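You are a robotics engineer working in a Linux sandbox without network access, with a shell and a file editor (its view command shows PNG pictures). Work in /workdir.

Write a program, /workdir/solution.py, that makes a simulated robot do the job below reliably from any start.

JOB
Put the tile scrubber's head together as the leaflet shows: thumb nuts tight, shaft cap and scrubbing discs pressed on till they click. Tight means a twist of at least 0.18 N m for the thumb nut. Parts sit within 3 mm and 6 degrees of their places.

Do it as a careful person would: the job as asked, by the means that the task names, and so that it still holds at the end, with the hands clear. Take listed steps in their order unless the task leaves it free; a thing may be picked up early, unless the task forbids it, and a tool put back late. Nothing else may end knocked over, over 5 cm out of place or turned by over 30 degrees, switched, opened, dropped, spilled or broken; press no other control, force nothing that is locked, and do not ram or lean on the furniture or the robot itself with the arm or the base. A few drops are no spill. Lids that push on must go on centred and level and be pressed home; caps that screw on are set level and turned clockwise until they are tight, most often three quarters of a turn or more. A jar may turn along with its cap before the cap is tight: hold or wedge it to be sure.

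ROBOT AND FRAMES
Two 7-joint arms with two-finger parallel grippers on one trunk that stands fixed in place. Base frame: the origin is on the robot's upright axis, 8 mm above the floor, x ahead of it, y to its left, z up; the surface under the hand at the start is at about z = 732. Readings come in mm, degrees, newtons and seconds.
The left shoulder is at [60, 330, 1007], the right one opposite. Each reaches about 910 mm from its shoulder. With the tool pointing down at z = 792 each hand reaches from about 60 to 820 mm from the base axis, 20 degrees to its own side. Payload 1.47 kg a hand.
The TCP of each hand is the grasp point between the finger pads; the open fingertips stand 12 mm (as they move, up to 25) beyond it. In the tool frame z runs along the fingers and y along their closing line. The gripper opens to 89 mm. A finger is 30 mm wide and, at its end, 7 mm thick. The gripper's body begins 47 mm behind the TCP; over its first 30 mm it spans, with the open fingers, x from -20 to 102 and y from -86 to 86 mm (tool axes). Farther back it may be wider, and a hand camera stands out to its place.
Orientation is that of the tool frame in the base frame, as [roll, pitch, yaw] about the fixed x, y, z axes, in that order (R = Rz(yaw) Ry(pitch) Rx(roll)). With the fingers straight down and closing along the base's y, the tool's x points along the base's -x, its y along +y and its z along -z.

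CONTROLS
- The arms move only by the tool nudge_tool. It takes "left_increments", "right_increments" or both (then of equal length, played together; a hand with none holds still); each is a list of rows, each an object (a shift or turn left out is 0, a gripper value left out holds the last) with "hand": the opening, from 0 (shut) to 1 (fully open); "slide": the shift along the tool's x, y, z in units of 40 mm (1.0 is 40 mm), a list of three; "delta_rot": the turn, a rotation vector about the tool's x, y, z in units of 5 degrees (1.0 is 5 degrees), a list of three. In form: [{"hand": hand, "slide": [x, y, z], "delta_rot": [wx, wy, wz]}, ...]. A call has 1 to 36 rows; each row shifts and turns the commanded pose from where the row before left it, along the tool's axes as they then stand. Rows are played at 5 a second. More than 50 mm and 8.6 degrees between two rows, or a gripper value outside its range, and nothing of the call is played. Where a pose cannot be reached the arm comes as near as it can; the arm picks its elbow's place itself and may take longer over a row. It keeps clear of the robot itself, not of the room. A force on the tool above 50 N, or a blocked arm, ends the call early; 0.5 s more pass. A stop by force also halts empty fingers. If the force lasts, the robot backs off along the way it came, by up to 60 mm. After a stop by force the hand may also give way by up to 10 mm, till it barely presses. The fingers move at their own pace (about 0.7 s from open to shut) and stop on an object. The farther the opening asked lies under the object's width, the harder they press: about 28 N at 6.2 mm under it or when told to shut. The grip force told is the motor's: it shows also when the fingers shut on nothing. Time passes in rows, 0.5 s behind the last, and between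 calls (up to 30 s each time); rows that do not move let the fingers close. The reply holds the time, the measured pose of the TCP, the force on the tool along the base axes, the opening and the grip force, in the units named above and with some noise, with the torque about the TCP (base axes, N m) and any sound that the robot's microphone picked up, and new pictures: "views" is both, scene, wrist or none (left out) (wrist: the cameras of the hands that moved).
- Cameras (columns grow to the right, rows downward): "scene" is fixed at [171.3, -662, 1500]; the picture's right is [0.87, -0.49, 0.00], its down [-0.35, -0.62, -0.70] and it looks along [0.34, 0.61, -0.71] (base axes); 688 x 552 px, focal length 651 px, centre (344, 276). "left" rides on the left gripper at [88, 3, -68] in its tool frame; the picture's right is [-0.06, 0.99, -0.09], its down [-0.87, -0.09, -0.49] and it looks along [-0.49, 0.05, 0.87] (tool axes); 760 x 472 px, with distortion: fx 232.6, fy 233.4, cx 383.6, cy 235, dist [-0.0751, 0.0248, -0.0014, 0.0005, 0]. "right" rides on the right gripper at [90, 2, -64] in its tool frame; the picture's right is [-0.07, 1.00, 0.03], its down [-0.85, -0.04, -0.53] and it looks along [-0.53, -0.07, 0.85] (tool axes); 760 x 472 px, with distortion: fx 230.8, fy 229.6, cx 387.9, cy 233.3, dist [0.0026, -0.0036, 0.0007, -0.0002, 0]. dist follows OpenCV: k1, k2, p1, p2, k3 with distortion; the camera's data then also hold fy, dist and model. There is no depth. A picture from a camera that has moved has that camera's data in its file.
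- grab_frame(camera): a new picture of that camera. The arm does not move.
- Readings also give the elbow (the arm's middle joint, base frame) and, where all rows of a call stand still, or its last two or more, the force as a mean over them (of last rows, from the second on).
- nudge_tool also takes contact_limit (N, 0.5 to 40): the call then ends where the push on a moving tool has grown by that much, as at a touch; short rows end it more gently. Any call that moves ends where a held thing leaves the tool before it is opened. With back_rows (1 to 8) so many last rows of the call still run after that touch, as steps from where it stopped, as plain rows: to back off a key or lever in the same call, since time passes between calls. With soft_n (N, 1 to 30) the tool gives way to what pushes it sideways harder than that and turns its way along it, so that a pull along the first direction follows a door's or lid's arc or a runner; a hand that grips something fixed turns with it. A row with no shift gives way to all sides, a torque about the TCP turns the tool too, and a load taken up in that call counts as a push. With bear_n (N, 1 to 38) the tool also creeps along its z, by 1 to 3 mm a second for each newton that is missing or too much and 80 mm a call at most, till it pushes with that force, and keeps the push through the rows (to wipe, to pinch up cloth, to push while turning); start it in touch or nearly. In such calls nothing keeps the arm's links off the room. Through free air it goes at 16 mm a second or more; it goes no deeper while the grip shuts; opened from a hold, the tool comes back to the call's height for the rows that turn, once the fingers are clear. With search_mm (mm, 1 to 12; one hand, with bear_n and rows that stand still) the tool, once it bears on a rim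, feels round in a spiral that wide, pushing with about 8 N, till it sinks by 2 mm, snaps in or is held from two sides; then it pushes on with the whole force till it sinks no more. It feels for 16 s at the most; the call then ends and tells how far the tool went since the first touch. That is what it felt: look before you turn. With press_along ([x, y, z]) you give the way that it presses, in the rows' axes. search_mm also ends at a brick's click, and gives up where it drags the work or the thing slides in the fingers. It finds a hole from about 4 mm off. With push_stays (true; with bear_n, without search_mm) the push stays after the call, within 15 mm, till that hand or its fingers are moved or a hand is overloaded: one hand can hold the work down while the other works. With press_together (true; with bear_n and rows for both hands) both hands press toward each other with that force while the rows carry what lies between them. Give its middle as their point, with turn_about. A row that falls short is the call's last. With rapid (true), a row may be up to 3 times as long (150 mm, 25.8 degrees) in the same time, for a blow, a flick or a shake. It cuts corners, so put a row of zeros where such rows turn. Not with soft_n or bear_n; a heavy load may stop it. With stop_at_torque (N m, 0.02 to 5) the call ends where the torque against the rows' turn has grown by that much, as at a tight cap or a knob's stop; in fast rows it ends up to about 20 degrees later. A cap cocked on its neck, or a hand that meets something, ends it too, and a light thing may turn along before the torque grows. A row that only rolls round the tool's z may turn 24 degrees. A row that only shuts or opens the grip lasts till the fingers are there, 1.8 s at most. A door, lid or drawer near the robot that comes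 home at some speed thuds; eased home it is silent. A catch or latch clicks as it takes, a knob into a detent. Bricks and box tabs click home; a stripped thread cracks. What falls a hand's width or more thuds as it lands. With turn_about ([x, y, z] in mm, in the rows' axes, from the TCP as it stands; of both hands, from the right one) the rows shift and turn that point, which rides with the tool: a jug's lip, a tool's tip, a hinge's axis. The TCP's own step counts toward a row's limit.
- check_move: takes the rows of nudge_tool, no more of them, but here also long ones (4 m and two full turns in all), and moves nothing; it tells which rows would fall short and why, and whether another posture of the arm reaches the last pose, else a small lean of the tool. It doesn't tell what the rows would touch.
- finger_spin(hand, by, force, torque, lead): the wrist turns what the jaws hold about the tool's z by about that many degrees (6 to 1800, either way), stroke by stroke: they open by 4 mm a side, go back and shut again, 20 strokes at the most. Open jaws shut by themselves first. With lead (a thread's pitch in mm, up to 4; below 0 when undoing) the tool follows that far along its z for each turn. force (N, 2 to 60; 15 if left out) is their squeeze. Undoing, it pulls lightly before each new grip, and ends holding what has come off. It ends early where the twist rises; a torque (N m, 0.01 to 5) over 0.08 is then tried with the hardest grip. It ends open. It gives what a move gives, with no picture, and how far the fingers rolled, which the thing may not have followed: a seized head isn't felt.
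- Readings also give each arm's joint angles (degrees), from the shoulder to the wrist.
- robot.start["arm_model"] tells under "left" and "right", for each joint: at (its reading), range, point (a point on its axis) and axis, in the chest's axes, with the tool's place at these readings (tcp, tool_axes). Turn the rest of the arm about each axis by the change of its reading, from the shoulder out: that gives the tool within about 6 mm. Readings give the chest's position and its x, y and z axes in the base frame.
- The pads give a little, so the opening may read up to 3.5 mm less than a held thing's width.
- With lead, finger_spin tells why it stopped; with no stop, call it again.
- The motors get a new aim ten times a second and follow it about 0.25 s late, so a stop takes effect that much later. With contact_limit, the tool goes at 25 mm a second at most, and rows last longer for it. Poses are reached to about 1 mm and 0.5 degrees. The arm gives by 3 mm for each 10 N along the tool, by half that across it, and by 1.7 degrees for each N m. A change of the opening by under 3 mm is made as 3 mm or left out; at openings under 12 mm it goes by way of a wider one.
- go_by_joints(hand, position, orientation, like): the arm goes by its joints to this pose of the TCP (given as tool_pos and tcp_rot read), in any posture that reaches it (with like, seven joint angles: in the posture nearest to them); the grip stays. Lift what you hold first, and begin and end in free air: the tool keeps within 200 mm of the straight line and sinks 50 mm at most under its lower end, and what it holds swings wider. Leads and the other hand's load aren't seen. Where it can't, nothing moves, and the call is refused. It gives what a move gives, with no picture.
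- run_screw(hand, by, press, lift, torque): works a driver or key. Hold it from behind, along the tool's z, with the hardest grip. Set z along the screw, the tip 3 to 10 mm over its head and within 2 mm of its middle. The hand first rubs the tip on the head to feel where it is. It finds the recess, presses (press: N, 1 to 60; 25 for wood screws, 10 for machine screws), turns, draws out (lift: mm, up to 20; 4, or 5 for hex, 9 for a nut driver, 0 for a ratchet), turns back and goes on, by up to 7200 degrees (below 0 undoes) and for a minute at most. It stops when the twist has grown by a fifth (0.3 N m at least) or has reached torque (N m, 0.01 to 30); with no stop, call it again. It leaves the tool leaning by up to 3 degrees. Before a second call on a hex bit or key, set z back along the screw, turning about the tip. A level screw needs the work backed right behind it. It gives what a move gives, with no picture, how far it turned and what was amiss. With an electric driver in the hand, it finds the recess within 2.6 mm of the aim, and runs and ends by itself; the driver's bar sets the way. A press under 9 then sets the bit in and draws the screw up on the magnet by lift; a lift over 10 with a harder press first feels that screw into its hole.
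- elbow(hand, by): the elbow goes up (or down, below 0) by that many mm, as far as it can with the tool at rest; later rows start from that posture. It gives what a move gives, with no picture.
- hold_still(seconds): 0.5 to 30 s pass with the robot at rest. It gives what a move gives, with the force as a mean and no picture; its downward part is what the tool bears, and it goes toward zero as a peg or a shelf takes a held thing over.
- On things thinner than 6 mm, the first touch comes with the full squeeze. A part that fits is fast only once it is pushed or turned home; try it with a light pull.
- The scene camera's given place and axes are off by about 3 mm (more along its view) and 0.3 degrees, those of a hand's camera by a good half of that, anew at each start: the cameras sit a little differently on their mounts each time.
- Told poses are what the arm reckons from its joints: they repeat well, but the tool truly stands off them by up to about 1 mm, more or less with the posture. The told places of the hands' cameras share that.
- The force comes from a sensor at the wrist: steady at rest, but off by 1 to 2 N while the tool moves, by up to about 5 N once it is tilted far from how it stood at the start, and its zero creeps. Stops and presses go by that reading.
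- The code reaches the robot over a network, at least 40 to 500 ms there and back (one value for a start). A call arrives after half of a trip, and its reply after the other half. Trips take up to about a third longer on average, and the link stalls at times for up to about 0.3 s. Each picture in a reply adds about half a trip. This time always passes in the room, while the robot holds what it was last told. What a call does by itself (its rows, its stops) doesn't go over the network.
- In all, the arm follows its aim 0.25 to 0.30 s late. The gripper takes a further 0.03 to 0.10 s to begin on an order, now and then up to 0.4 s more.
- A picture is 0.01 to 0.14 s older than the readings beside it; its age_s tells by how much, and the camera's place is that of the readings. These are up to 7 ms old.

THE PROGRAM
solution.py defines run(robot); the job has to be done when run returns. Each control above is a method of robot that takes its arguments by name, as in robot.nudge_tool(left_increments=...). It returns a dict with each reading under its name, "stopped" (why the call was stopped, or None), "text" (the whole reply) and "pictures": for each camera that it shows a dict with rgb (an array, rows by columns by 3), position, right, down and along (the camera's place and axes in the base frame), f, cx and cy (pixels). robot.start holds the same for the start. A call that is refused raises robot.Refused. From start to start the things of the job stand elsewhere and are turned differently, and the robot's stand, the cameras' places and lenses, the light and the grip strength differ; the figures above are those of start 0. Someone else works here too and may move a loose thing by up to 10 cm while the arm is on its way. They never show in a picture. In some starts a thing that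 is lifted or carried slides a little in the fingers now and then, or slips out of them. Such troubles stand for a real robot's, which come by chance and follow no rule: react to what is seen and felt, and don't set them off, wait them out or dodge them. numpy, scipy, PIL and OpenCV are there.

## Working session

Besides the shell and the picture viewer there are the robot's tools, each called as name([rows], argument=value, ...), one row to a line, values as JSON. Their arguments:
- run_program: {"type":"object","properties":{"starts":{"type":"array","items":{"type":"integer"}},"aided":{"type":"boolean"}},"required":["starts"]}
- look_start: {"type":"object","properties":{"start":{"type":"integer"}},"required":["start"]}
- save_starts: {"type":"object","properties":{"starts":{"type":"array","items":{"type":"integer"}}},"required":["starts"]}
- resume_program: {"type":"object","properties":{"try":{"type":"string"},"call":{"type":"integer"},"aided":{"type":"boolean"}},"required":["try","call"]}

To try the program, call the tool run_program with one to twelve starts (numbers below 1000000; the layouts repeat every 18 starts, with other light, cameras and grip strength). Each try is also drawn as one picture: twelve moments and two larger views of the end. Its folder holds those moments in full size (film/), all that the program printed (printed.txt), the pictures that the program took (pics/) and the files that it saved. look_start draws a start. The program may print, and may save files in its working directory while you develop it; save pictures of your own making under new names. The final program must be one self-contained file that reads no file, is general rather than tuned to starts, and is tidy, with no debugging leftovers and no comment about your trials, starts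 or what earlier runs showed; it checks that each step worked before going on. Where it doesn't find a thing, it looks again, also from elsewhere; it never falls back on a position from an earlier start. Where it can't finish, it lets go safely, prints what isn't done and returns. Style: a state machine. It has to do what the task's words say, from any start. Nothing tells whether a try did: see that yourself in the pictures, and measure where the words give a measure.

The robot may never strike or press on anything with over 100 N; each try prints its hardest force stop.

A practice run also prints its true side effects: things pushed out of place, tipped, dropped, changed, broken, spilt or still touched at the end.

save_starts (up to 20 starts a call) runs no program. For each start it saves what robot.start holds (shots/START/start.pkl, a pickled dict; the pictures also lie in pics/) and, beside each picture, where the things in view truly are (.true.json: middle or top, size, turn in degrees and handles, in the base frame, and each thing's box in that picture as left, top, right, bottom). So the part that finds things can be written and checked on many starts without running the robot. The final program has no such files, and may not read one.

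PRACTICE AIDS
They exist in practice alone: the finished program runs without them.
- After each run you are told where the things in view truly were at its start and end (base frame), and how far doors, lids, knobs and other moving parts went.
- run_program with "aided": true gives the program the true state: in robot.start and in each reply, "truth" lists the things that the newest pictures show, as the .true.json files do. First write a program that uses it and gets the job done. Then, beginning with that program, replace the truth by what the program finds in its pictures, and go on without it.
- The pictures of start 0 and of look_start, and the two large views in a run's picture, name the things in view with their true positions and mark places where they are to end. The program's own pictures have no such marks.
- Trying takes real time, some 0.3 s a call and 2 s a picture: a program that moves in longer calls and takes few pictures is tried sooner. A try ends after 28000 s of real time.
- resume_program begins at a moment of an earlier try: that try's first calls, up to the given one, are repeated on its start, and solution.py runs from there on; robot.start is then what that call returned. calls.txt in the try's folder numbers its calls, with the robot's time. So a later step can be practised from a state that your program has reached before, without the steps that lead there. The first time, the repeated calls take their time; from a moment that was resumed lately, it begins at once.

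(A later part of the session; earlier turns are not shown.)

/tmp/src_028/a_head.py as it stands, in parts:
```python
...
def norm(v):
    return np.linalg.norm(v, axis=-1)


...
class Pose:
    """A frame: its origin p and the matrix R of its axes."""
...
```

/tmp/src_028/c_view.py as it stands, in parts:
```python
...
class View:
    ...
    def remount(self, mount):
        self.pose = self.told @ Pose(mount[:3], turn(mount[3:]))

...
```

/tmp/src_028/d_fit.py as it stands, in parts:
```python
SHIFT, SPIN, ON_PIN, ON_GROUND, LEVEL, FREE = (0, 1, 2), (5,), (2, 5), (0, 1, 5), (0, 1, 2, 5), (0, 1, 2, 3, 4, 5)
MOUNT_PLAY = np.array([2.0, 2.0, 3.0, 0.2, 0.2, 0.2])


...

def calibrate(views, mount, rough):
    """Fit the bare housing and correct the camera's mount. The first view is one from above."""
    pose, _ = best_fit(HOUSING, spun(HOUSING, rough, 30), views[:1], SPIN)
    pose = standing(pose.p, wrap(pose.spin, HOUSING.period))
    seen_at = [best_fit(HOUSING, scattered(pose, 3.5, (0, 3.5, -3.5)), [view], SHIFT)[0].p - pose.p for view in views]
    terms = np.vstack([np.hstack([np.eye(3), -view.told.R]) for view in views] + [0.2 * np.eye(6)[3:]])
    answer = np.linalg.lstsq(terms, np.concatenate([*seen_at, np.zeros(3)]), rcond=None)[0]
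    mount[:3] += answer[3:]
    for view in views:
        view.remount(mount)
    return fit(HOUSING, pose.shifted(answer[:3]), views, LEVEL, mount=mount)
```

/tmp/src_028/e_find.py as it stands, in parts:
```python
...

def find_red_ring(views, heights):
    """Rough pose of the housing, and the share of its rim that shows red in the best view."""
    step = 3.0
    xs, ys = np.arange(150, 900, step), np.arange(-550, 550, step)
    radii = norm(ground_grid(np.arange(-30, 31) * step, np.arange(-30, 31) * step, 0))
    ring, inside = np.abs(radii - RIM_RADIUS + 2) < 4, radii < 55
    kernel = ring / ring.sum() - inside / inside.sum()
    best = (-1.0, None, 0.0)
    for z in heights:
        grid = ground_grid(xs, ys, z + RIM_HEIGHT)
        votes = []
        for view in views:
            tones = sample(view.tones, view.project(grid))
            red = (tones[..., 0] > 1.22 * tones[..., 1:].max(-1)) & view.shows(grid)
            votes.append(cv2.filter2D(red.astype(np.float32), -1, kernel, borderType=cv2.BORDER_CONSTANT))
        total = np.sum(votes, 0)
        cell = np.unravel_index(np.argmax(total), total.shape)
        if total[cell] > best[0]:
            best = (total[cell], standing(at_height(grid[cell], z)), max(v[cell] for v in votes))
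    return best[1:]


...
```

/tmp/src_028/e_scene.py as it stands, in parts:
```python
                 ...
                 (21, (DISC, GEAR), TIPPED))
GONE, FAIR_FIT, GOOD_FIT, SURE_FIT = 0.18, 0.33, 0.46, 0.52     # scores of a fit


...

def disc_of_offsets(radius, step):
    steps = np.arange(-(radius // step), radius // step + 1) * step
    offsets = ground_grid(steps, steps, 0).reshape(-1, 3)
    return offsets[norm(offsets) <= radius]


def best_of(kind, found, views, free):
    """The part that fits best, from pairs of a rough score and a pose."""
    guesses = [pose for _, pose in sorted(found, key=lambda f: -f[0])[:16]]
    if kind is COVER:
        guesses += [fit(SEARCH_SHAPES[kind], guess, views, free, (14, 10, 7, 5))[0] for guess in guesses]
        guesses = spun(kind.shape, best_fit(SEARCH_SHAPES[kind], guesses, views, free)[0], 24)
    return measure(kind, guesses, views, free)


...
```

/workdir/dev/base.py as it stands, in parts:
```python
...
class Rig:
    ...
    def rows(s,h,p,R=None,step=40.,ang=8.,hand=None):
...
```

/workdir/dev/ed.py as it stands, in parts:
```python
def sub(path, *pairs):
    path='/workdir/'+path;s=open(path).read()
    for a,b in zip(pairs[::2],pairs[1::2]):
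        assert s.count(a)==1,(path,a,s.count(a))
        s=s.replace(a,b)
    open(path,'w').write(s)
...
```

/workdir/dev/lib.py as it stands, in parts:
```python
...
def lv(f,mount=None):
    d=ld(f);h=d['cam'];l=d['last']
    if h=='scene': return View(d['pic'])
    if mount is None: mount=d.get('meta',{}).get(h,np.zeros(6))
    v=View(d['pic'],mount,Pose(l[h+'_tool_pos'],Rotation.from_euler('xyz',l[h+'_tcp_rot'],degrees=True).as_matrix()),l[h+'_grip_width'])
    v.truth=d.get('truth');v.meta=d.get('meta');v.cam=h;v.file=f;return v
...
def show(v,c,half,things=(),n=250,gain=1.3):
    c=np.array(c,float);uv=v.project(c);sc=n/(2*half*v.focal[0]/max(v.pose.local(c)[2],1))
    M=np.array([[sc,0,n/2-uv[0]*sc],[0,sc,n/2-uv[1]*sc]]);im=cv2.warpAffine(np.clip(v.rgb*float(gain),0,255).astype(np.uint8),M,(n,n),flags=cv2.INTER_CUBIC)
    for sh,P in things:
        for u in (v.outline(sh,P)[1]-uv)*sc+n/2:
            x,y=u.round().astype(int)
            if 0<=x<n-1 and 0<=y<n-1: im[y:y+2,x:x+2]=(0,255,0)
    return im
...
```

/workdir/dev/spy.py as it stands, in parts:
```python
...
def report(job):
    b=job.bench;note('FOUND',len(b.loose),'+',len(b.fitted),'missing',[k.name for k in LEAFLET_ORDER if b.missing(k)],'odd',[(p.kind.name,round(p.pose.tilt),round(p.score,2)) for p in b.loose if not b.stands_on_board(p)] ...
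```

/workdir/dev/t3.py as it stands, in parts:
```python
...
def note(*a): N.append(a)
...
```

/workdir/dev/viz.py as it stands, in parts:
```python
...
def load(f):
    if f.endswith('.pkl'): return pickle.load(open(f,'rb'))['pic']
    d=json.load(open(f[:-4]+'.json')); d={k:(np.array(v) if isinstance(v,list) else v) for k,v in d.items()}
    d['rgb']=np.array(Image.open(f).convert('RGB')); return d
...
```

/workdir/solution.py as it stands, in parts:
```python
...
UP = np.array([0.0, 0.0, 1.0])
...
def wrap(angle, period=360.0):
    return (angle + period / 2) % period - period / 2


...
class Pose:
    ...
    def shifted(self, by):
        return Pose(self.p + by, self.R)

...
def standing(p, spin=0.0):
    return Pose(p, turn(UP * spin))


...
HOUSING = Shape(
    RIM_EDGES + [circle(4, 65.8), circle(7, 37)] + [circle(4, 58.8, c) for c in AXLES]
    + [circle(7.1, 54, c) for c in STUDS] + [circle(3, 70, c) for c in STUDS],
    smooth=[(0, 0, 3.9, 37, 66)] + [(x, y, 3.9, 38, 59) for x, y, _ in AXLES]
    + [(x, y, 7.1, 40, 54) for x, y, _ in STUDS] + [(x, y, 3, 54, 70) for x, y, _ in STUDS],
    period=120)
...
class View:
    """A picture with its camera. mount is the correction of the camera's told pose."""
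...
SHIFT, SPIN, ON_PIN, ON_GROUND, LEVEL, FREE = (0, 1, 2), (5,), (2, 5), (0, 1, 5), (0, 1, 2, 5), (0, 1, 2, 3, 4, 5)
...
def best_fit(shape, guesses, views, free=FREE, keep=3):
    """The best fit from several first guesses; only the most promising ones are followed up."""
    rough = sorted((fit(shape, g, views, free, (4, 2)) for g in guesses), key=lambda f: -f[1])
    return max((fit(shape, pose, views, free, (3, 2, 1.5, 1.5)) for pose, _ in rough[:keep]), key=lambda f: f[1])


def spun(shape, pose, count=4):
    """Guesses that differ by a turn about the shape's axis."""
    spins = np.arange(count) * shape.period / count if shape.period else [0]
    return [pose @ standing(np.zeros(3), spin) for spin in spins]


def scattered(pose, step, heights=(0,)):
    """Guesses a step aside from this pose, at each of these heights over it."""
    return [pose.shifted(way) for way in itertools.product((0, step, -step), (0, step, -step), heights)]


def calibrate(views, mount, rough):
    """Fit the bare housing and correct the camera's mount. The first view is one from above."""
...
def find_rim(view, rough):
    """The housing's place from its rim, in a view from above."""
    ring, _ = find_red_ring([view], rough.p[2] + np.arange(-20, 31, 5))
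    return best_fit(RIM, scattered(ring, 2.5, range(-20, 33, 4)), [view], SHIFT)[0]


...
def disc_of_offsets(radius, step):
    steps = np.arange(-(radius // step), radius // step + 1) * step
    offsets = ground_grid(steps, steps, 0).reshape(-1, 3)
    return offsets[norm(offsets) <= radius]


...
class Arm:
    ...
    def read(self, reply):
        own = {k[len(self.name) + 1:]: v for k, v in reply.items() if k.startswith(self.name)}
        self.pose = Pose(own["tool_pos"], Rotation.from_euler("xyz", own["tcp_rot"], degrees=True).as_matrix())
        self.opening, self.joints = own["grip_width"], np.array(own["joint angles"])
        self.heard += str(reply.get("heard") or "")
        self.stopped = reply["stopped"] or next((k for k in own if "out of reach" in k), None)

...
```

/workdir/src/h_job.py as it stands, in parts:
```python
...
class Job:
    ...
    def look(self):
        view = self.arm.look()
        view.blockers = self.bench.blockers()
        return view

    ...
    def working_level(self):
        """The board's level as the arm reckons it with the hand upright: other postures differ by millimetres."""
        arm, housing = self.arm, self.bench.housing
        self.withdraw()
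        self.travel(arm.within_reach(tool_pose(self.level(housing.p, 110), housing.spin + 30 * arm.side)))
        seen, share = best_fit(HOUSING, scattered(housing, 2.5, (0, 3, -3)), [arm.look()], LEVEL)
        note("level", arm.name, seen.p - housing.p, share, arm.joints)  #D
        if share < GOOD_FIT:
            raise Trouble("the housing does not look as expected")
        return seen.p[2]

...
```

run_program(starts=[190,191,192,193,194,195,196,197,198])

```text
start 190: the program ran to its end; ended at 1117 s after 444 calls; force stops 0; side effects: none; picture: runs/035_start190/film.png
truly, at the start (base frame, mm): brass pinion middle [484.0, -367.0, 770.0], turned 16.0 degrees; gear cover middle [671.0, -350.0, 771.0], turned -157.0 degrees; bronze bush middle [490.0, -95.0, 770.0], turned -152.0 degrees; nylon gear middle [483.0, -266.0, 776.0], turned 0.0 degrees; bronze bush middle [672.0, 206.0, 770.0], turned 42.0 degrees; nylon gear middle [613.0, 142.0, 776.0], turned -20.0 degrees; bronze bush middle [663.0, 316.0, 770.0], turned -97.0 degrees; nylon gear middle [478.0, -190.0, 776.0], turned -141.0 degrees; shaft cap middle [452.0, -81.0, 765.0], turned 6.0 degrees; thumb nut middle [462.0, 287.0, 767.0], turned 36.0 degrees; scrubbing disc middle [584.0, 249.0, 775.0], turned -175.0 degrees; thumb nut middle [420.0, 239.0, 767.0], turned 65.0 degrees; scrubbing disc middle [492.0, 86.0, 775.0], turned 54.0 degrees; thumb nut middle [439.0, 179.0, 767.0], turned -142.0 degrees; scrubbing disc middle [728.0, 144.0, 775.0], turned 122.0 degrees; scrubber housing middle [647.0, -49.0, 795.0], turned -84.0 degrees
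truly, at the end (base frame, mm): gear cover middle [621.0, -52.0, 825.0], turned -84.0 degrees; nylon gear middle [603.0, -90.0, 813.0], turned 27.0 degrees; thumb nut middle [646.0, 7.0, 825.0], turned 93.0 degrees; scrubbing disc middle [596.0, -18.0, 835.0], turned 85.0 degrees; thumb nut middle [557.0, -59.0, 825.0], turned 108.0 degrees; scrubbing disc middle [662.0, -47.0, 835.0], turned 74.0 degrees; thumb nut middle [659.0, -103.0, 825.0], turned -38.0 degrees; scrubbing disc middle [603.0, -90.0, 835.0], turned 162.0 degrees

start 191: the program ran to its end; ended at 1369 s after 525 calls; force stops 0; side effects: none; picture: runs/035_start191/film.png
truly, at the start (base frame, mm): brass pinion middle [449.0, 58.0, 765.0], turned 163.0 degrees; gear cover middle [637.0, -292.0, 765.0], turned 26.0 degrees; bronze bush middle [562.0, 309.0, 765.0], turned -158.0 degrees; nylon gear middle [637.0, 80.0, 771.0], turned 164.0 degrees; bronze bush middle [472.0, 206.0, 765.0], turned -91.0 degrees; nylon gear middle [561.0, -404.0, 771.0], turned -111.0 degrees; bronze bush middle [765.0, 240.0, 765.0], turned 165.0 degrees; nylon gear middle [492.0, -132.0, 771.0], turned 48.0 degrees; shaft cap middle [532.0, -186.0, 760.0], turned -158.0 degrees; thumb nut middle [589.0, 123.0, 762.0], turned -31.0 degrees; scrubbing disc middle [461.0, -221.0, 769.0], turned -59.0 degrees; thumb nut middle [720.0, 68.0, 762.0], turned -68.0 degrees; scrubbing disc middle [680.0, 253.0, 769.0], turned -75.0 degrees; thumb nut middle [533.0, 239.0, 762.0], turned -103.0 degrees; scrubbing disc middle [754.0, 177.0, 769.0], turned -5.0 degrees; scrubber housing middle [647.0, -60.0, 789.0], turned -92.0 degrees
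truly, at the end (base frame, mm): gear cover middle [620.0, -57.0, 819.0], turned 27.0 degrees; nylon gear middle [661.0, -59.0, 808.0], turned -73.0 degrees; thumb nut middle [556.0, -55.0, 820.0], turned 123.0 degrees; scrubbing disc middle [598.0, -93.0, 829.0], turned -139.0 degrees; thumb nut middle [650.0, -114.0, 820.0], turned -8.0 degrees; scrubbing disc middle [601.0, -19.0, 829.0], turned -16.0 degrees; thumb nut middle [655.0, -3.0, 820.0], turned -65.0 degrees; scrubbing disc middle [661.0, -59.0, 829.0], turned -25.0 degrees

start 192: the program ran to its end; ended at 1437 s after 629 calls; force stops 0; side effects: none; picture: runs/035_start192/film.png
truly, at the start (base frame, mm): brass pinion middle [604.0, 138.0, 766.0], turned 41.0 degrees; gear cover middle [512.0, -317.0, 766.0], turned 145.0 degrees; bronze bush middle [373.0, 47.0, 766.0], turned -105.0 degrees; nylon gear middle [509.0, 81.0, 772.0], turned 42.0 degrees; bronze bush middle [346.0, 97.0, 766.0], turned -162.0 degrees; nylon gear middle [613.0, 229.0, 772.0], turned 80.0 degrees; bronze bush middle [455.0, 242.0, 766.0], turned 26.0 degrees; nylon gear middle [340.0, -286.0, 772.0], turned -36.0 degrees; shaft cap middle [354.0, -165.0, 761.0], turned -20.0 degrees; thumb nut middle [333.0, 267.0, 754.0], turned -156.0 degrees; scrubbing disc middle [363.0, -433.0, 770.0], turned -82.0 degrees; thumb nut middle [328.0, -23.0, 763.0], turned -2.0 degrees; scrubbing disc middle [329.0, -100.0, 770.0], turned -51.0 degrees; thumb nut middle [509.0, 266.0, 763.0], turned 35.0 degrees; scrubbing disc middle [517.0, 150.0, 770.0], turned 115.0 degrees; scrubber housing middle [519.0, -92.0, 790.0], turned -94.0 degrees
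truly, at the end (base frame, mm): gear cover middle [493.0, -88.0, 820.0], turned 146.0 degrees; nylon gear middle [474.0, -50.0, 809.0], turned 37.0 degrees; thumb nut middle [429.0, -84.0, 821.0], turned -42.0 degrees; scrubbing disc middle [469.0, -124.0, 830.0], turned 8.0 degrees; thumb nut middle [520.0, -146.0, 821.0], turned 103.0 degrees; scrubbing disc middle [534.0, -93.0, 830.0], turned -51.0 degrees; thumb nut middle [529.0, -36.0, 821.0], turned 81.0 degrees; scrubbing disc middle [474.0, -50.0, 830.0], turned 64.0 degrees; scrubber housing middle [519.0, -91.0, 790.0], turned -94.0 degrees; tile scrubber board middle [478.0, -88.0, 765.0], turned -94.0 degrees
pick: the bush has moved
approach: something has been moved
align: the left arm was stopped: stopped in row 7 (left hand): the held thing left the tool; the commanded pose is now the measured one
align: the right arm was stopped: stopped in row 11 (right hand): the held thing left the tool; the commanded pose is now the measured one
align: the right arm was stopped: stopped in row 7 (right hand): the held thing left the tool; the commanded pose is now the measured one
align: the left arm was stopped: stopped in row 1 (left hand): the held thing left the tool; the commanded pose is now the measured one

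start 193: the program ran to its end; ended at 1541 s after 609 calls; force stops 0; side effects: none; picture: runs/035_start193/film.png
truly, at the start (base frame, mm): brass pinion middle [442.0, 375.0, 754.0], turned 152.0 degrees; gear cover middle [647.0, -156.0, 754.0], turned 106.0 degrees; bronze bush middle [575.0, 394.0, 754.0], turned 73.0 degrees; nylon gear middle [584.0, 298.0, 760.0], turned 146.0 degrees; bronze bush middle [662.0, 400.0, 754.0], turned 50.0 degrees; nylon gear middle [528.0, 247.0, 760.0], turned -62.0 degrees; bronze bush middle [728.0, 264.0, 754.0], turned 118.0 degrees; nylon gear middle [701.0, 464.0, 760.0], turned 154.0 degrees; shaft cap middle [635.0, 470.0, 749.0], turned 87.0 degrees; thumb nut middle [593.0, 473.0, 751.0], turned -129.0 degrees; scrubbing disc middle [430.0, -1.0, 754.0], turned -39.0 degrees; thumb nut middle [505.0, 421.0, 751.0], turned 166.0 degrees; scrubbing disc middle [439.0, 110.0, 758.0], turned -48.0 degrees; thumb nut middle [415.0, 233.0, 741.0], turned 72.0 degrees; scrubbing disc middle [484.0, -257.0, 758.0], turned -72.0 degrees; scrubber housing middle [638.0, 107.0, 778.0], turned -86.0 degrees
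truly, at the end (base frame, mm): gear cover middle [610.0, 105.0, 808.0], turned 153.0 degrees; nylon gear middle [587.0, 141.0, 797.0], turned 114.0 degrees; thumb nut middle [639.0, 163.0, 809.0], turned -68.0 degrees; scrubbing disc middle [587.0, 141.0, 818.0], turned -80.0 degrees; thumb nut middle [547.0, 101.0, 809.0], turned -141.0 degrees; scrubbing disc middle [653.0, 108.0, 818.0], turned 152.0 degrees; thumb nut middle [646.0, 52.0, 809.0], turned 111.0 degrees; scrubbing disc middle [591.0, 68.0, 818.0], turned -55.0 degrees
locate: the housing does not look as expected
locate: the housing does not look as expected
pick: the bush has moved
approach: something has been moved

start 194: the program ran to its end; ended at 1205 s after 516 calls; force stops 0; side effects: none; picture: runs/035_start194/film.png
truly, at the start (base frame, mm): brass pinion middle [303.0, 62.0, 771.0], turned -178.0 degrees; gear cover middle [450.0, -168.0, 772.0], turned 161.0 degrees; bronze bush middle [475.0, 287.0, 771.0], turned -73.0 degrees; nylon gear middle [265.0, -260.0, 777.0], turned -156.0 degrees; bronze bush middle [353.0, 475.0, 757.0], turned -26.0 degrees; nylon gear middle [473.0, 430.0, 777.0], turned -57.0 degrees; bronze bush middle [424.0, 184.0, 771.0], turned -95.0 degrees; nylon gear middle [601.0, 321.0, 773.0], turned 13.0 degrees; shaft cap middle [358.0, -108.0, 766.0], turned -18.0 degrees; thumb nut middle [278.0, 431.0, 768.0], turned 157.0 degrees; scrubbing disc middle [290.0, -8.0, 776.0], turned -67.0 degrees; thumb nut middle [370.0, 242.0, 768.0], turned 114.0 degrees; scrubbing disc middle [265.0, -125.0, 776.0], turned 98.0 degrees; thumb nut middle [386.0, 437.0, 768.0], turned -27.0 degrees; scrubbing disc middle [301.0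, 262.0, 776.0], turned -145.0 degrees; scrubber housing middle [460.0, 58.0, 796.0], turned -91.0 degrees
truly, at the end (base frame, mm): gear cover middle [433.0, 60.0, 826.0], turned 148.0 degrees; nylon gear middle [414.0, 96.0, 814.0], turned -92.0 degrees; thumb nut middle [465.0, 3.0, 826.0], turned -159.0 degrees; scrubbing disc middle [476.0, 58.0, 836.0], turned -66.0 degrees; thumb nut middle [468.0, 114.0, 826.0], turned 165.0 degrees; scrubbing disc middle [412.0, 23.0, 836.0], turned 109.0 degrees; thumb nut middle [370.0, 61.0, 826.0], turned 17.0 degrees; scrubbing disc middle [414.0, 96.0, 836.0], turned 125.0 degrees; scrubber housing middle [461.0, 58.0, 796.0], turned -92.0 degrees

start 195: the program ran to its end; ended at 1343 s after 492 calls; force stops 0; side effects: none; picture: runs/035_start195/film.png
truly, at the start (base frame, mm): brass pinion middle [315.0, -24.0, 771.0], turned 65.0 degrees; gear cover middle [514.0, -320.0, 772.0], turned -11.0 degrees; bronze bush middle [385.0, 288.0, 771.0], turned 87.0 degrees; nylon gear middle [454.0, 135.0, 777.0], turned 20.0 degrees; bronze bush middle [306.0, 257.0, 771.0], turned 77.0 degrees; nylon gear middle [349.0, -137.0, 777.0], turned -172.0 degrees; bronze bush middle [581.0, 298.0, 771.0], turned -93.0 degrees; nylon gear middle [483.0, 330.0, 777.0], turned -56.0 degrees; shaft cap middle [574.0, 99.0, 766.0], turned -105.0 degrees; thumb nut middle [286.0, 38.0, 760.0], turned -130.0 degrees; scrubbing disc middle [333.0, -307.0, 776.0], turned 8.0 degrees; thumb nut middle [472.0, 189.0, 768.0], turned -128.0 degrees; scrubbing disc middle [562.0, 183.0, 776.0], turned 82.0 degrees; thumb nut middle [314.0, 115.0, 768.0], turned -58.0 degrees; scrubbing disc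 middle [299.0, -392.0, 776.0], turned -32.0 degrees; scrubber housing middle [495.0, -37.0, 796.0], turned -92.0 degrees
truly, at the end (base frame, mm): gear cover middle [468.0, -35.0, 826.0], turned 28.0 degrees; nylon gear middle [510.0, -37.0, 814.0], turned -2.0 degrees; nylon gear middle [449.0, 3.0, 814.0], turned -95.0 degrees; thumb nut middle [498.0, -91.0, 826.0], turned -108.0 degrees; scrubbing disc middle [445.0, -71.0, 836.0], turned 58.0 degrees; thumb nut middle [502.0, 19.0, 826.0], turned -84.0 degrees; scrubbing disc middle [449.0, 3.0, 836.0], turned 132.0 degrees; thumb nut middle [404.0, -32.0, 826.0], turned -25.0 degrees; scrubbing disc middle [510.0, -37.0, 836.0], turned -72.0 degrees
truly, parts that move: teal card box right side turns from 90 (shut) to 0 (open) degrees: 0 at the start, 0 to 0 on the way, 0 at the end; teal card box right back ear turns from 90 (shut) to 0 (open) degrees: 0 at the start, 0 to 0 on the way, 0 at the end; teal card box right lid wing turns from 90 (shut) to 0 (open) degrees: 0 at the start, 0 to 0 on the way, 0 at the end
align: the right arm was stopped: stopped in row 9 (right hand): the held thing left the tool; the commanded pose is now the measured one

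start 196: the program ran to its end; ended at 1493 s after 614 calls; force stops 0; side effects: none; picture: runs/035_start196/film.png
truly, at the start (base frame, mm): brass pinion middle [467.0, 129.0, 759.0], turned -43.0 degrees; gear cover middle [590.0, -395.0, 760.0], turned 44.0 degrees; bronze bush middle [413.0, 61.0, 752.0], turned 84.0 degrees; nylon gear middle [458.0, -394.0, 765.0], turned 168.0 degrees; bronze bush middle [471.0, 28.0, 759.0], turned -179.0 degrees; nylon gear middle [701.0, 1.0, 765.0], turned 147.0 degrees; bronze bush middle [504.0, 7.0, 759.0], turned 45.0 degrees; nylon gear middle [599.0, 171.0, 765.0], turned 126.0 degrees; shaft cap middle [408.0, -27.0, 742.0], turned -150.0 degrees; thumb nut middle [433.0, -227.0, 756.0], turned -138.0 degrees; scrubbing disc middle [456.0, -280.0, 764.0], turned 62.0 degrees; thumb nut middle [718.0, 124.0, 756.0], turned -108.0 degrees; scrubbing disc middle [593.0, -37.0, 764.0], turned -156.0 degrees; thumb nut middle [502.0, 203.0, 756.0], turned -83.0 degrees; scrubbing disc middle [348.0, -542.0, 760.0], turned -92.0 degrees; scrubber housing middle [603.0, -187.0, 784.0], turned -96.0 degrees
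truly, at the end (base frame, mm): gear cover middle [578.0, -185.0, 814.0], turned 25.0 degrees; nylon gear middle [553.0, -220.0, 802.0], turned -168.0 degrees; nylon gear middle [618.0, -190.0, 802.0], turned 179.0 degrees; nylon gear middle [560.0, -147.0, 802.0], turned 86.0 degrees; thumb nut middle [604.0, -244.0, 814.0], turned -132.0 degrees; scrubbing disc middle [553.0, -220.0, 824.0], turned 92.0 degrees; thumb nut middle [513.0, -180.0, 814.0], turned -113.0 degrees; scrubbing disc middle [618.0, -190.0, 824.0], turned -175.0 degrees; thumb nut middle [614.0, -134.0, 814.0], turned 21.0 degrees; scrubbing disc middle [560.0, -147.0, 824.0], turned 24.0 degrees; scrubber housing middle [604.0, -188.0, 784.0], turned -95.0 degrees; tile scrubber board middle [561.0, -182.0, 759.0], turned -96.0 degrees
pick: the gear has moved
approach: something has been moved

start 197: the program ran to its end; ended at 1314 s after 537 calls; force stops 0; side effects: none; picture: runs/035_start197/film.png
truly, at the start (base frame, mm): brass pinion middle [607.0, 41.0, 762.0], turned 27.0 degrees; gear cover middle [527.0, -409.0, 762.0], turned -47.0 degrees; bronze bush middle [478.0, 54.0, 762.0], turned 174.0 degrees; nylon gear middle [486.0, -5.0, 768.0], turned 103.0 degrees; bronze bush middle [489.0, 138.0, 762.0], turned -177.0 degrees; nylon gear middle [309.0, -383.0, 768.0], turned -145.0 degrees; bronze bush middle [343.0, 88.0, 762.0], turned 55.0 degrees; nylon gear middle [380.0, 211.0, 768.0], turned 26.0 degrees; shaft cap middle [313.0, -104.0, 757.0], turned 154.0 degrees; thumb nut middle [289.0, 169.0, 751.0], turned -150.0 degrees; scrubbing disc middle [318.0, -157.0, 766.0], turned 126.0 degrees; thumb nut middle [338.0, 37.0, 759.0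], turned -118.0 degrees; scrubbing disc middle [519.0, 234.0, 766.0], turned 91.0 degrees; thumb nut middle [441.0, 268.0, 751.0], turned 3.0 degrees; scrubbing disc middle [296.0, -521.0, 766.0], turned -47.0 degrees; scrubber housing middle [491.0, -137.0, 786.0], turned -92.0 degrees
truly, at the end (base frame, mm): gear cover middle [464.0, -137.0, 816.0], turned 28.0 degrees; nylon gear middle [444.0, -100.0, 805.0], turned 4.0 degrees; thumb nut middle [493.0, -193.0, 817.0], turned 105.0 degrees; scrubbing disc middle [505.0, -138.0, 826.0], turned 116.0 degrees; thumb nut middle [399.0, -134.0, 817.0], turned -6.0 degrees; scrubbing disc middle [444.0, -100.0, 826.0], turned 51.0 degrees; thumb nut middle [497.0, -82.0, 817.0], turned 13.0 degrees; scrubbing disc middle [441.0, -172.0, 826.0], turned 13.0 degrees; scrubber housing middle [490.0, -138.0, 786.0], turned -92.0 degrees; tile scrubber board middle [450.0, -136.0, 761.0], turned -92.0 degrees
truly, parts that move: teal card box right front ear turns from 90 (shut) to 0 (open) degrees: -0 at the start, -0 to -0 on the way, -0 at the end; teal card box right side turns from 90 (shut) to 0 (open) degrees: 0 at the start, 0 to 0 on the way, 0 at the end

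start 198: the program ran to its end; ended at 1145 s after 443 calls; force stops 0; side effects: none; picture: runs/035_start198/film.png
truly, at the start (base frame, mm): brass pinion middle [395.0, 279.0, 755.0], turned 0.0 degrees; gear cover middle [579.0, -208.0, 756.0], turned 81.0 degrees; bronze bush middle [438.0, 323.0, 755.0], turned 176.0 degrees; nylon gear middle [457.0, -240.0, 761.0], turned 87.0 degrees; bronze bush middle [640.0, 296.0, 755.0], turned 140.0 degrees; nylon gear middle [623.0, 213.0, 761.0], turned -133.0 degrees; bronze bush middle [478.0, 348.0, 755.0], turned 34.0 degrees; nylon gear middle [385.0, -131.0, 761.0], turned -179.0 degrees; shaft cap middle [401.0, -198.0, 750.0], turned -70.0 degrees; thumb nut middle [406.0, 200.0, 752.0], turned 73.0 degrees; scrubbing disc middle [562.0, 326.0, 760.0], turned -84.0 degrees; thumb nut middle [522.0, 232.0, 752.0], turned -156.0 degrees; scrubbing disc middle [392.0, -33.0, 760.0], turned -101.0 degrees; thumb nut middle [586.0, 145.0, 752.0], turned 126.0 degrees; scrubbing disc middle [459.0, -390.0, 760.0], turned -154.0 degrees; scrubber housing middle [563.0, -4.0, 780.0], turned -85.0 degrees
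truly, at the end (base frame, mm): gear cover middle [537.0, -6.0, 810.0], turned 155.0 degrees; nylon gear middle [519.0, -45.0, 798.0], turned 108.0 degrees; nylon gear middle [512.0, 29.0, 798.0], turned -158.0 degrees; thumb nut middle [473.0, -12.0, 810.0], turned 118.0 degrees; scrubbing disc middle [512.0, 29.0, 820.0], turned -144.0 degrees; thumb nut middle [563.0, 52.0, 810.0], turned -104.0 degrees; scrubbing disc middle [519.0, -45.0, 820.0], turned -31.0 degrees; thumb nut middle [574.0, -58.0, 810.0], turned 158.0 degrees; scrubbing disc middle [578.0, -1.0, 820.0], turned -24.0 degrees
```

```bash
cd /workdir; sed -n 1,75p runs/035_start193/calls.txt | awk '{printf "%s:%s ", $1, substr($4,1,5)}'; echo; ls runs/035_start193/pics | head -64 | tr '\n' ' '; cat $(ls runs/035_start193/pics/*.json | sed -n 4p) | head -c 700
```

```text
1:go_by 2:go_by 3:nudge 4:grab_ 5:nudge 6:grab_ 7:nudge 8:grab_ 9:nudge 10:grab_ 11:nudge 12:go_by 13:nudge 14:grab_ 15:nudge 16:go_by 17:nudge 18:grab_ 19:nudge 20:grab_ 21:nudge 22:grab_ 23:nudge 24:grab_ 25:go_by 26:grab_ 27:nudge 28:grab_ 29:nudge 30:grab_ 31:nudge 32:grab_ 33:nudge 34:grab_ 35:nudge 36:go_by 37:nudge 38:grab_ 39:nudge 40:go_by 41:nudge 42:grab_ 43:nudge 44:grab_ 45:nudge 46:grab_ 47:nudge 48:grab_ 49:go_by 50:grab_ 51:nudge 52:grab_ 53:nudge 54:grab_ 55:nudge 56:grab_ 57:nudge 58:grab_ 59:nudge 60:go_by 61:nudge 62:grab_ 63:nudge 64:go_by 65:nudge 66:grab_ 67:nudge 68:grab_ 69:nudge 70:grab_ 71:nudge 72:grab_ 73:nudge 74:go_by 75:nudge 
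000_left.json 000_left.png 000_right.json 000_right.png 000_scene.json 000_scene.png 005_right.json 005_right.png 008_right.json 008_right.png 011_right.json 011_right.png 013_right.json 013_right.png 018_right.json 018_right.png 024_left.json 024_left.png 026_left.json 026_left.png 029_left.json 029_left.png 031_left.json 031_left.png 034_scene.json 034_scene.png 036_right.json 036_right.png 039_right.json 039_right.png 042_right.json 042_right.png 044_right.json 044_right.png 050_right.json 050_right.png 055_left.json 055_left.png 057_left.json 057_left.png 060_left.json 060_left.png 062_left.json 062_left.png 065_scene.json 065_scene.png 067_right.json 067_right.png 070_right.json 070_right.png 073_right.json 073_right.png 075_right.json 075_right.png 080_right.json 080_right.png 085_left.json 085_left.png 087_left.json 087_left.png 090_left.json 090_left.png 092_left.json 092_left.png {"position": [623.6, 73.2, 1001.1], "right": [-0.7958, -0.6008, 0.0757], "down": [-0.583, 0.794, 0.1719], "along": [-0.1634, 0.0927, -0.9822], "f": 223.8, "cx": 387.3, "cy": 233.3, "fy": 224.0, "dist": [-0.0543, 0.0205, -0.0004, 0.002, 0], "model": "radial", "age_s": 0.028}
```

```bash
cd /workdir && md5sum solution.py && cat > dev/t7.py <<'P'
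exec(open('/workdir/dev/lib.py').read())
def pv(n):
    f=f'/workdir/runs/035_start193/pics/{n}';d=json.load(open(f+'.json'));d['rgb']=cv2.imread(f+'.png')[...,::-1].copy();return View(d)
true=standing([611,105,742.5],4);rows=[]
for F in (('024','026','029','031'),('055','057','060','062'),('085','087','090','092')):
    V=[pv(n+'_left') for n in F]
    rough=find_rim(V[0],true)
    pose,s=best_fit(HOUSING,spun(HOUSING,rough,30),V[:1],SPIN);print('rough',rough.p,'spin',round(pose.spin,1),round(s,2))
    pose=standing(pose.p,wrap(pose.spin,120))
    for v in V:
        a,s=best_fit(HOUSING,scattered(pose,3.5,(0,3.5,-3.5)),[v],SHIFT)
        b,t=best_fit(HOUSING,[true.shifted(o+z*UP) for o in disc_of_offsets(9,3) for z in(-6,-3,0,3,6)],[v],LEVEL)
        print('  ',a.p,round(s,2),'|',b.p,round(b.spin,1),round(t,2))
    m=np.zeros(6);P,s=calibrate(V,m,rough);print('calib',P.p,round(s,2),m)
    rows.append(np.hstack([show(v,P.p+50*UP,100,[(HOUSING,P)],n=330) for v in V]))
cv2.imwrite('/tmp/cal193.png',np.vstack(rows[::2])[...,::-1])
P
python3 dev/t7.py
```

```text
08751af0eceb0922628803f50ff4ac4e  solution.py
rough [608.02 104.2  742.68] spin 3.6 0.68
   [608.01 104.21 742.81] 0.68 | [608.01 104.21 742.8 ] 3.6 0.69
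   [608.39 104.39 744.98] 0.69 | [608.38 104.38 744.97] 3.5 0.69
   [613.13 100.85 746.98] 0.26 | [616.04 106.25 745.22] 3.8 0.63
   [614.52 103.32 746.65] 0.31 | [616.28 106.37 742.37] 3.7 0.63
calib [611.24 103.83 744.24] 0.44 [ 2.77 -0.89 -0.14 -0.08  0.06 -0.01]
rough [607.82 104.33 742.84] spin 3.6 0.69
   [607.8  104.36 743.  ] 0.69 | [607.8  104.36 742.98] 3.6 0.69
   [608.29 104.3  744.89] 0.67 | [608.28 104.31 744.88] 3.5 0.67
   [613.06 100.51 747.06] 0.26 | [616.09 105.98 745.12] 3.7 0.63
   [611.98 106.48 741.92] 0.23 | [616.41 106.62 742.42] 3.8 0.63
calib [611.   103.89 744.26] 0.44 [ 2.53 -0.9  -0.27 -0.11  0.11 -0.1 ]
rough [607.95 104.24 742.7 ] spin 3.6 0.68
   [607.92 104.27 742.87] 0.69 | [607.92 104.26 742.87] 3.6 0.69
   [608.36 104.31 744.92] 0.66 | [608.34 104.3  744.93] 3.5 0.67
   [613.16 100.77 747.1 ] 0.26 | [616.2  106.22 745.14] 3.7 0.64
   [613.77 106.8  746.75] 0.26 | [616.33 106.73 742.59] 3.7 0.62
calib [612.27 105.37 743.47] 0.64 [ 3.13 -2.41 -1.01  0.03  0.11 -0.  ]
```

View /tmp/cal193.png

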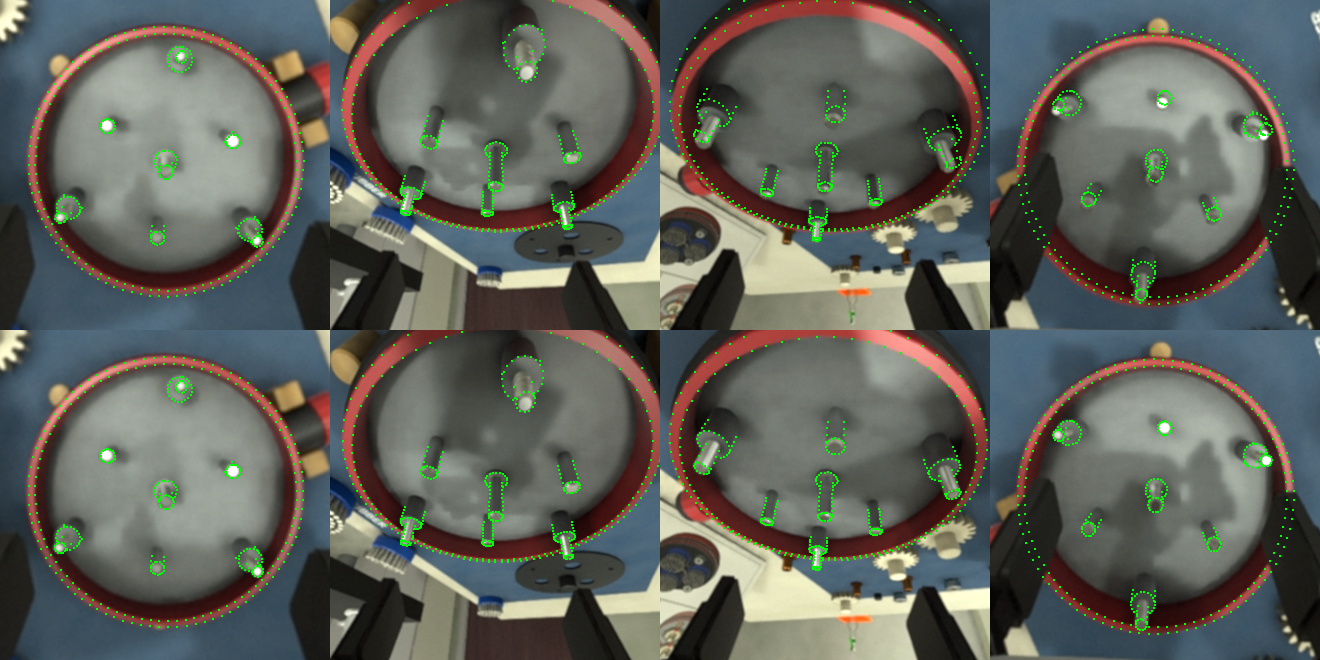

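```bash
cd /workdir && python3 - <<'P'
exec(open('dev/ed.py').read())
s=open('src/d_fit.py').read();i=s.index('\n\ndef calibrate');cal=s[i:];open('src/d_fit.py','w').write(s[:i])
s=open('src/e_scene.py').read();i=s.index('def disc_of_offsets');j=s.index('def best_of');disc=s[i:j]
scores='GONE, FAIR_FIT, GOOD_FIT, SURE_FIT = 0.18, 0.33, 0.46, 0.52     # scores of a fit\n'
sub('src/e_scene.py',disc,'',scores,'')
sub('src/d_fit.py','MOUNT_PLAY = np.array([2.0, 2.0, 3.0, 0.2, 0.2, 0.2])\n','MOUNT_PLAY = np.array([2.0, 2.0, 3.0, 0.2, 0.2, 0.2])\n'+scores)
sub('src/e_find.py','def find_red_ring',disc+'def find_red_ring')
open('src/e_find.py','a').write('''

def find_housing(view, near):
    """The fit of the bare housing in one view, near this pose. The search widens if the fit is poor."""
    for radius, heights in ((5, (0, 3.5, -3.5)), (15, (0, 3.5, -3.5, 7, -7))):
        guesses = [near.shifted(offset + height * UP) for offset in disc_of_offsets(radius, 3.5) for height in heights]
        pose, share = best_fit(HOUSING, guesses, [view], SHIFT)
        if share > SURE_FIT:
            break
    return pose, share
'''+cal)
sub('src/e_find.py','best_fit(HOUSING, scattered(pose, 3.5, (0, 3.5, -3.5)), [view], SHIFT)[0].p','find_housing(view, pose)[0].p')
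sub('src/h_job.py','best_fit(HOUSING, scattered(housing, 2.5, (0, 3, -3)), [arm.look()], LEVEL)','find_housing(arm.look(), housing)')
P
python3 dev/t7.py | grep calib
cat > dev/t8.py <<'P'
exec(open('/workdir/dev/lib.py').read())
import re
from multiprocessing import Pool
def nums(l): return [float(x) for x in re.findall(r'-?\d+\.\d*',l)]
def one(run):
    L=[l for l in open(run+'/log.txt') if l.startswith('# calib')];lev=[nums(l) for l in open(run+'/log.txt') if l.startswith('# level')]
    if len(L)!=2: return []
    n=5 if lev else 4;fs=sorted(glob.glob(run+'/v*.pkl'))[:2*n];out=[];rng=np.random.default_rng(len(run)+sum(map(ord,run)))
    for k in (0,1):
        old=nums(L[k]);V=[lv(f,np.zeros(6)) for f in fs[n*k:n*k+4]]
        m=np.zeros(6);P,s=calibrate(V,m,find_rim(V[0],standing(old[:3])))
        dl=find_housing(lv(fs[n*k+4],m),P)[0].p[2]-P.p[2]-lev[k][2] if lev else 0
        want=rng.normal(size=3)*[1,1,1.6];want*=6/norm(want)
        for v in V: v.told=v.told@Pose(m[:3]-want);v.remount(np.zeros(6))
        m2=np.zeros(6);t=time.time();Q,s2=calibrate(V,m2,find_rim(V[0],standing(old[:3])))
        out.append((norm(P.p-old[:3]),s,dl,norm(Q.p-P.p),s2,time.time()-t))
    return out
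runs=[r for k in('025','027','028','034') for r in sorted(glob.glob(f'/workdir/runs/{k}_*'))]
with Pool(2) as p: A=np.array(sum(p.map(one,runs),[]))
print(len(A),'change, share, level change | with 6 mm camera error: change, share, secs');print(A.min(0),A.max(0),(A[:,3]>1).sum())
P
time python3 dev/t8.py
```

```text
calib [612.21 105.34 743.6 ] 0.66 [ 3.05 -2.43 -1.1  -0.03  0.12 -0.04]
calib [612.19 105.26 743.29] 0.64 [ 3.08 -2.56 -0.86 -0.01  0.15 -0.02]
calib [612.27 105.36 743.48] 0.65 [ 3.12 -2.41 -1.02  0.03  0.11  0.01]
84 change, share, level change | with 6 mm camera error: change, share, secs
[ 0.    0.57 -0.01  0.    0.57  1.42] [0.01 0.76 0.01 0.35 0.76 5.14] 0
real	4m14.231s
user	7m15.697s
sys	0m3.716s
```

```bash
cd /workdir && dev/mk final && awk 'length>120' solution.py; grep -c "note(\|report(\|spy\|#D\|pickle\|open(\|truth" solution.py; cp solution.py dev/final_036.py; md5sum solution.py; grep -n -B3 -A1 "^def find_housing\|^def calibrate\|^def ground_grid\|^def best_of" solution.py | cut -c1-70
```

```text
1693 solution.py
0
6c03fc69ef7f435e5364c88609403be0  solution.py
444-    return [pose.shifted(way) for way in itertools.product((0, ste
445-
446-
447:def ground_grid(xs, ys, z):
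448-    return np.stack(np.broadcast_arrays(xs[:, None], ys[None, :], 
--
482-    return best_fit(RIM, scattered(ring, 2.5, range(-20, 33, 4)), 
483-
484-
485:def find_housing(view, near):
486-    """The fit of the bare housing in one view, near this pose. Th
--
492-    return pose, share
493-
494-
495:def calibrate(views, mount, rough):
496-    """Fit the bare housing and correct the camera's mount. The fi
--
578-    return np.maximum(aside, 3 * (points[..., 2:] - obstacles[:, 3
579-
580-
581:def best_of(kind, found, views, free):
582-    """The part that fits best, from pairs of a rough score and a 
```

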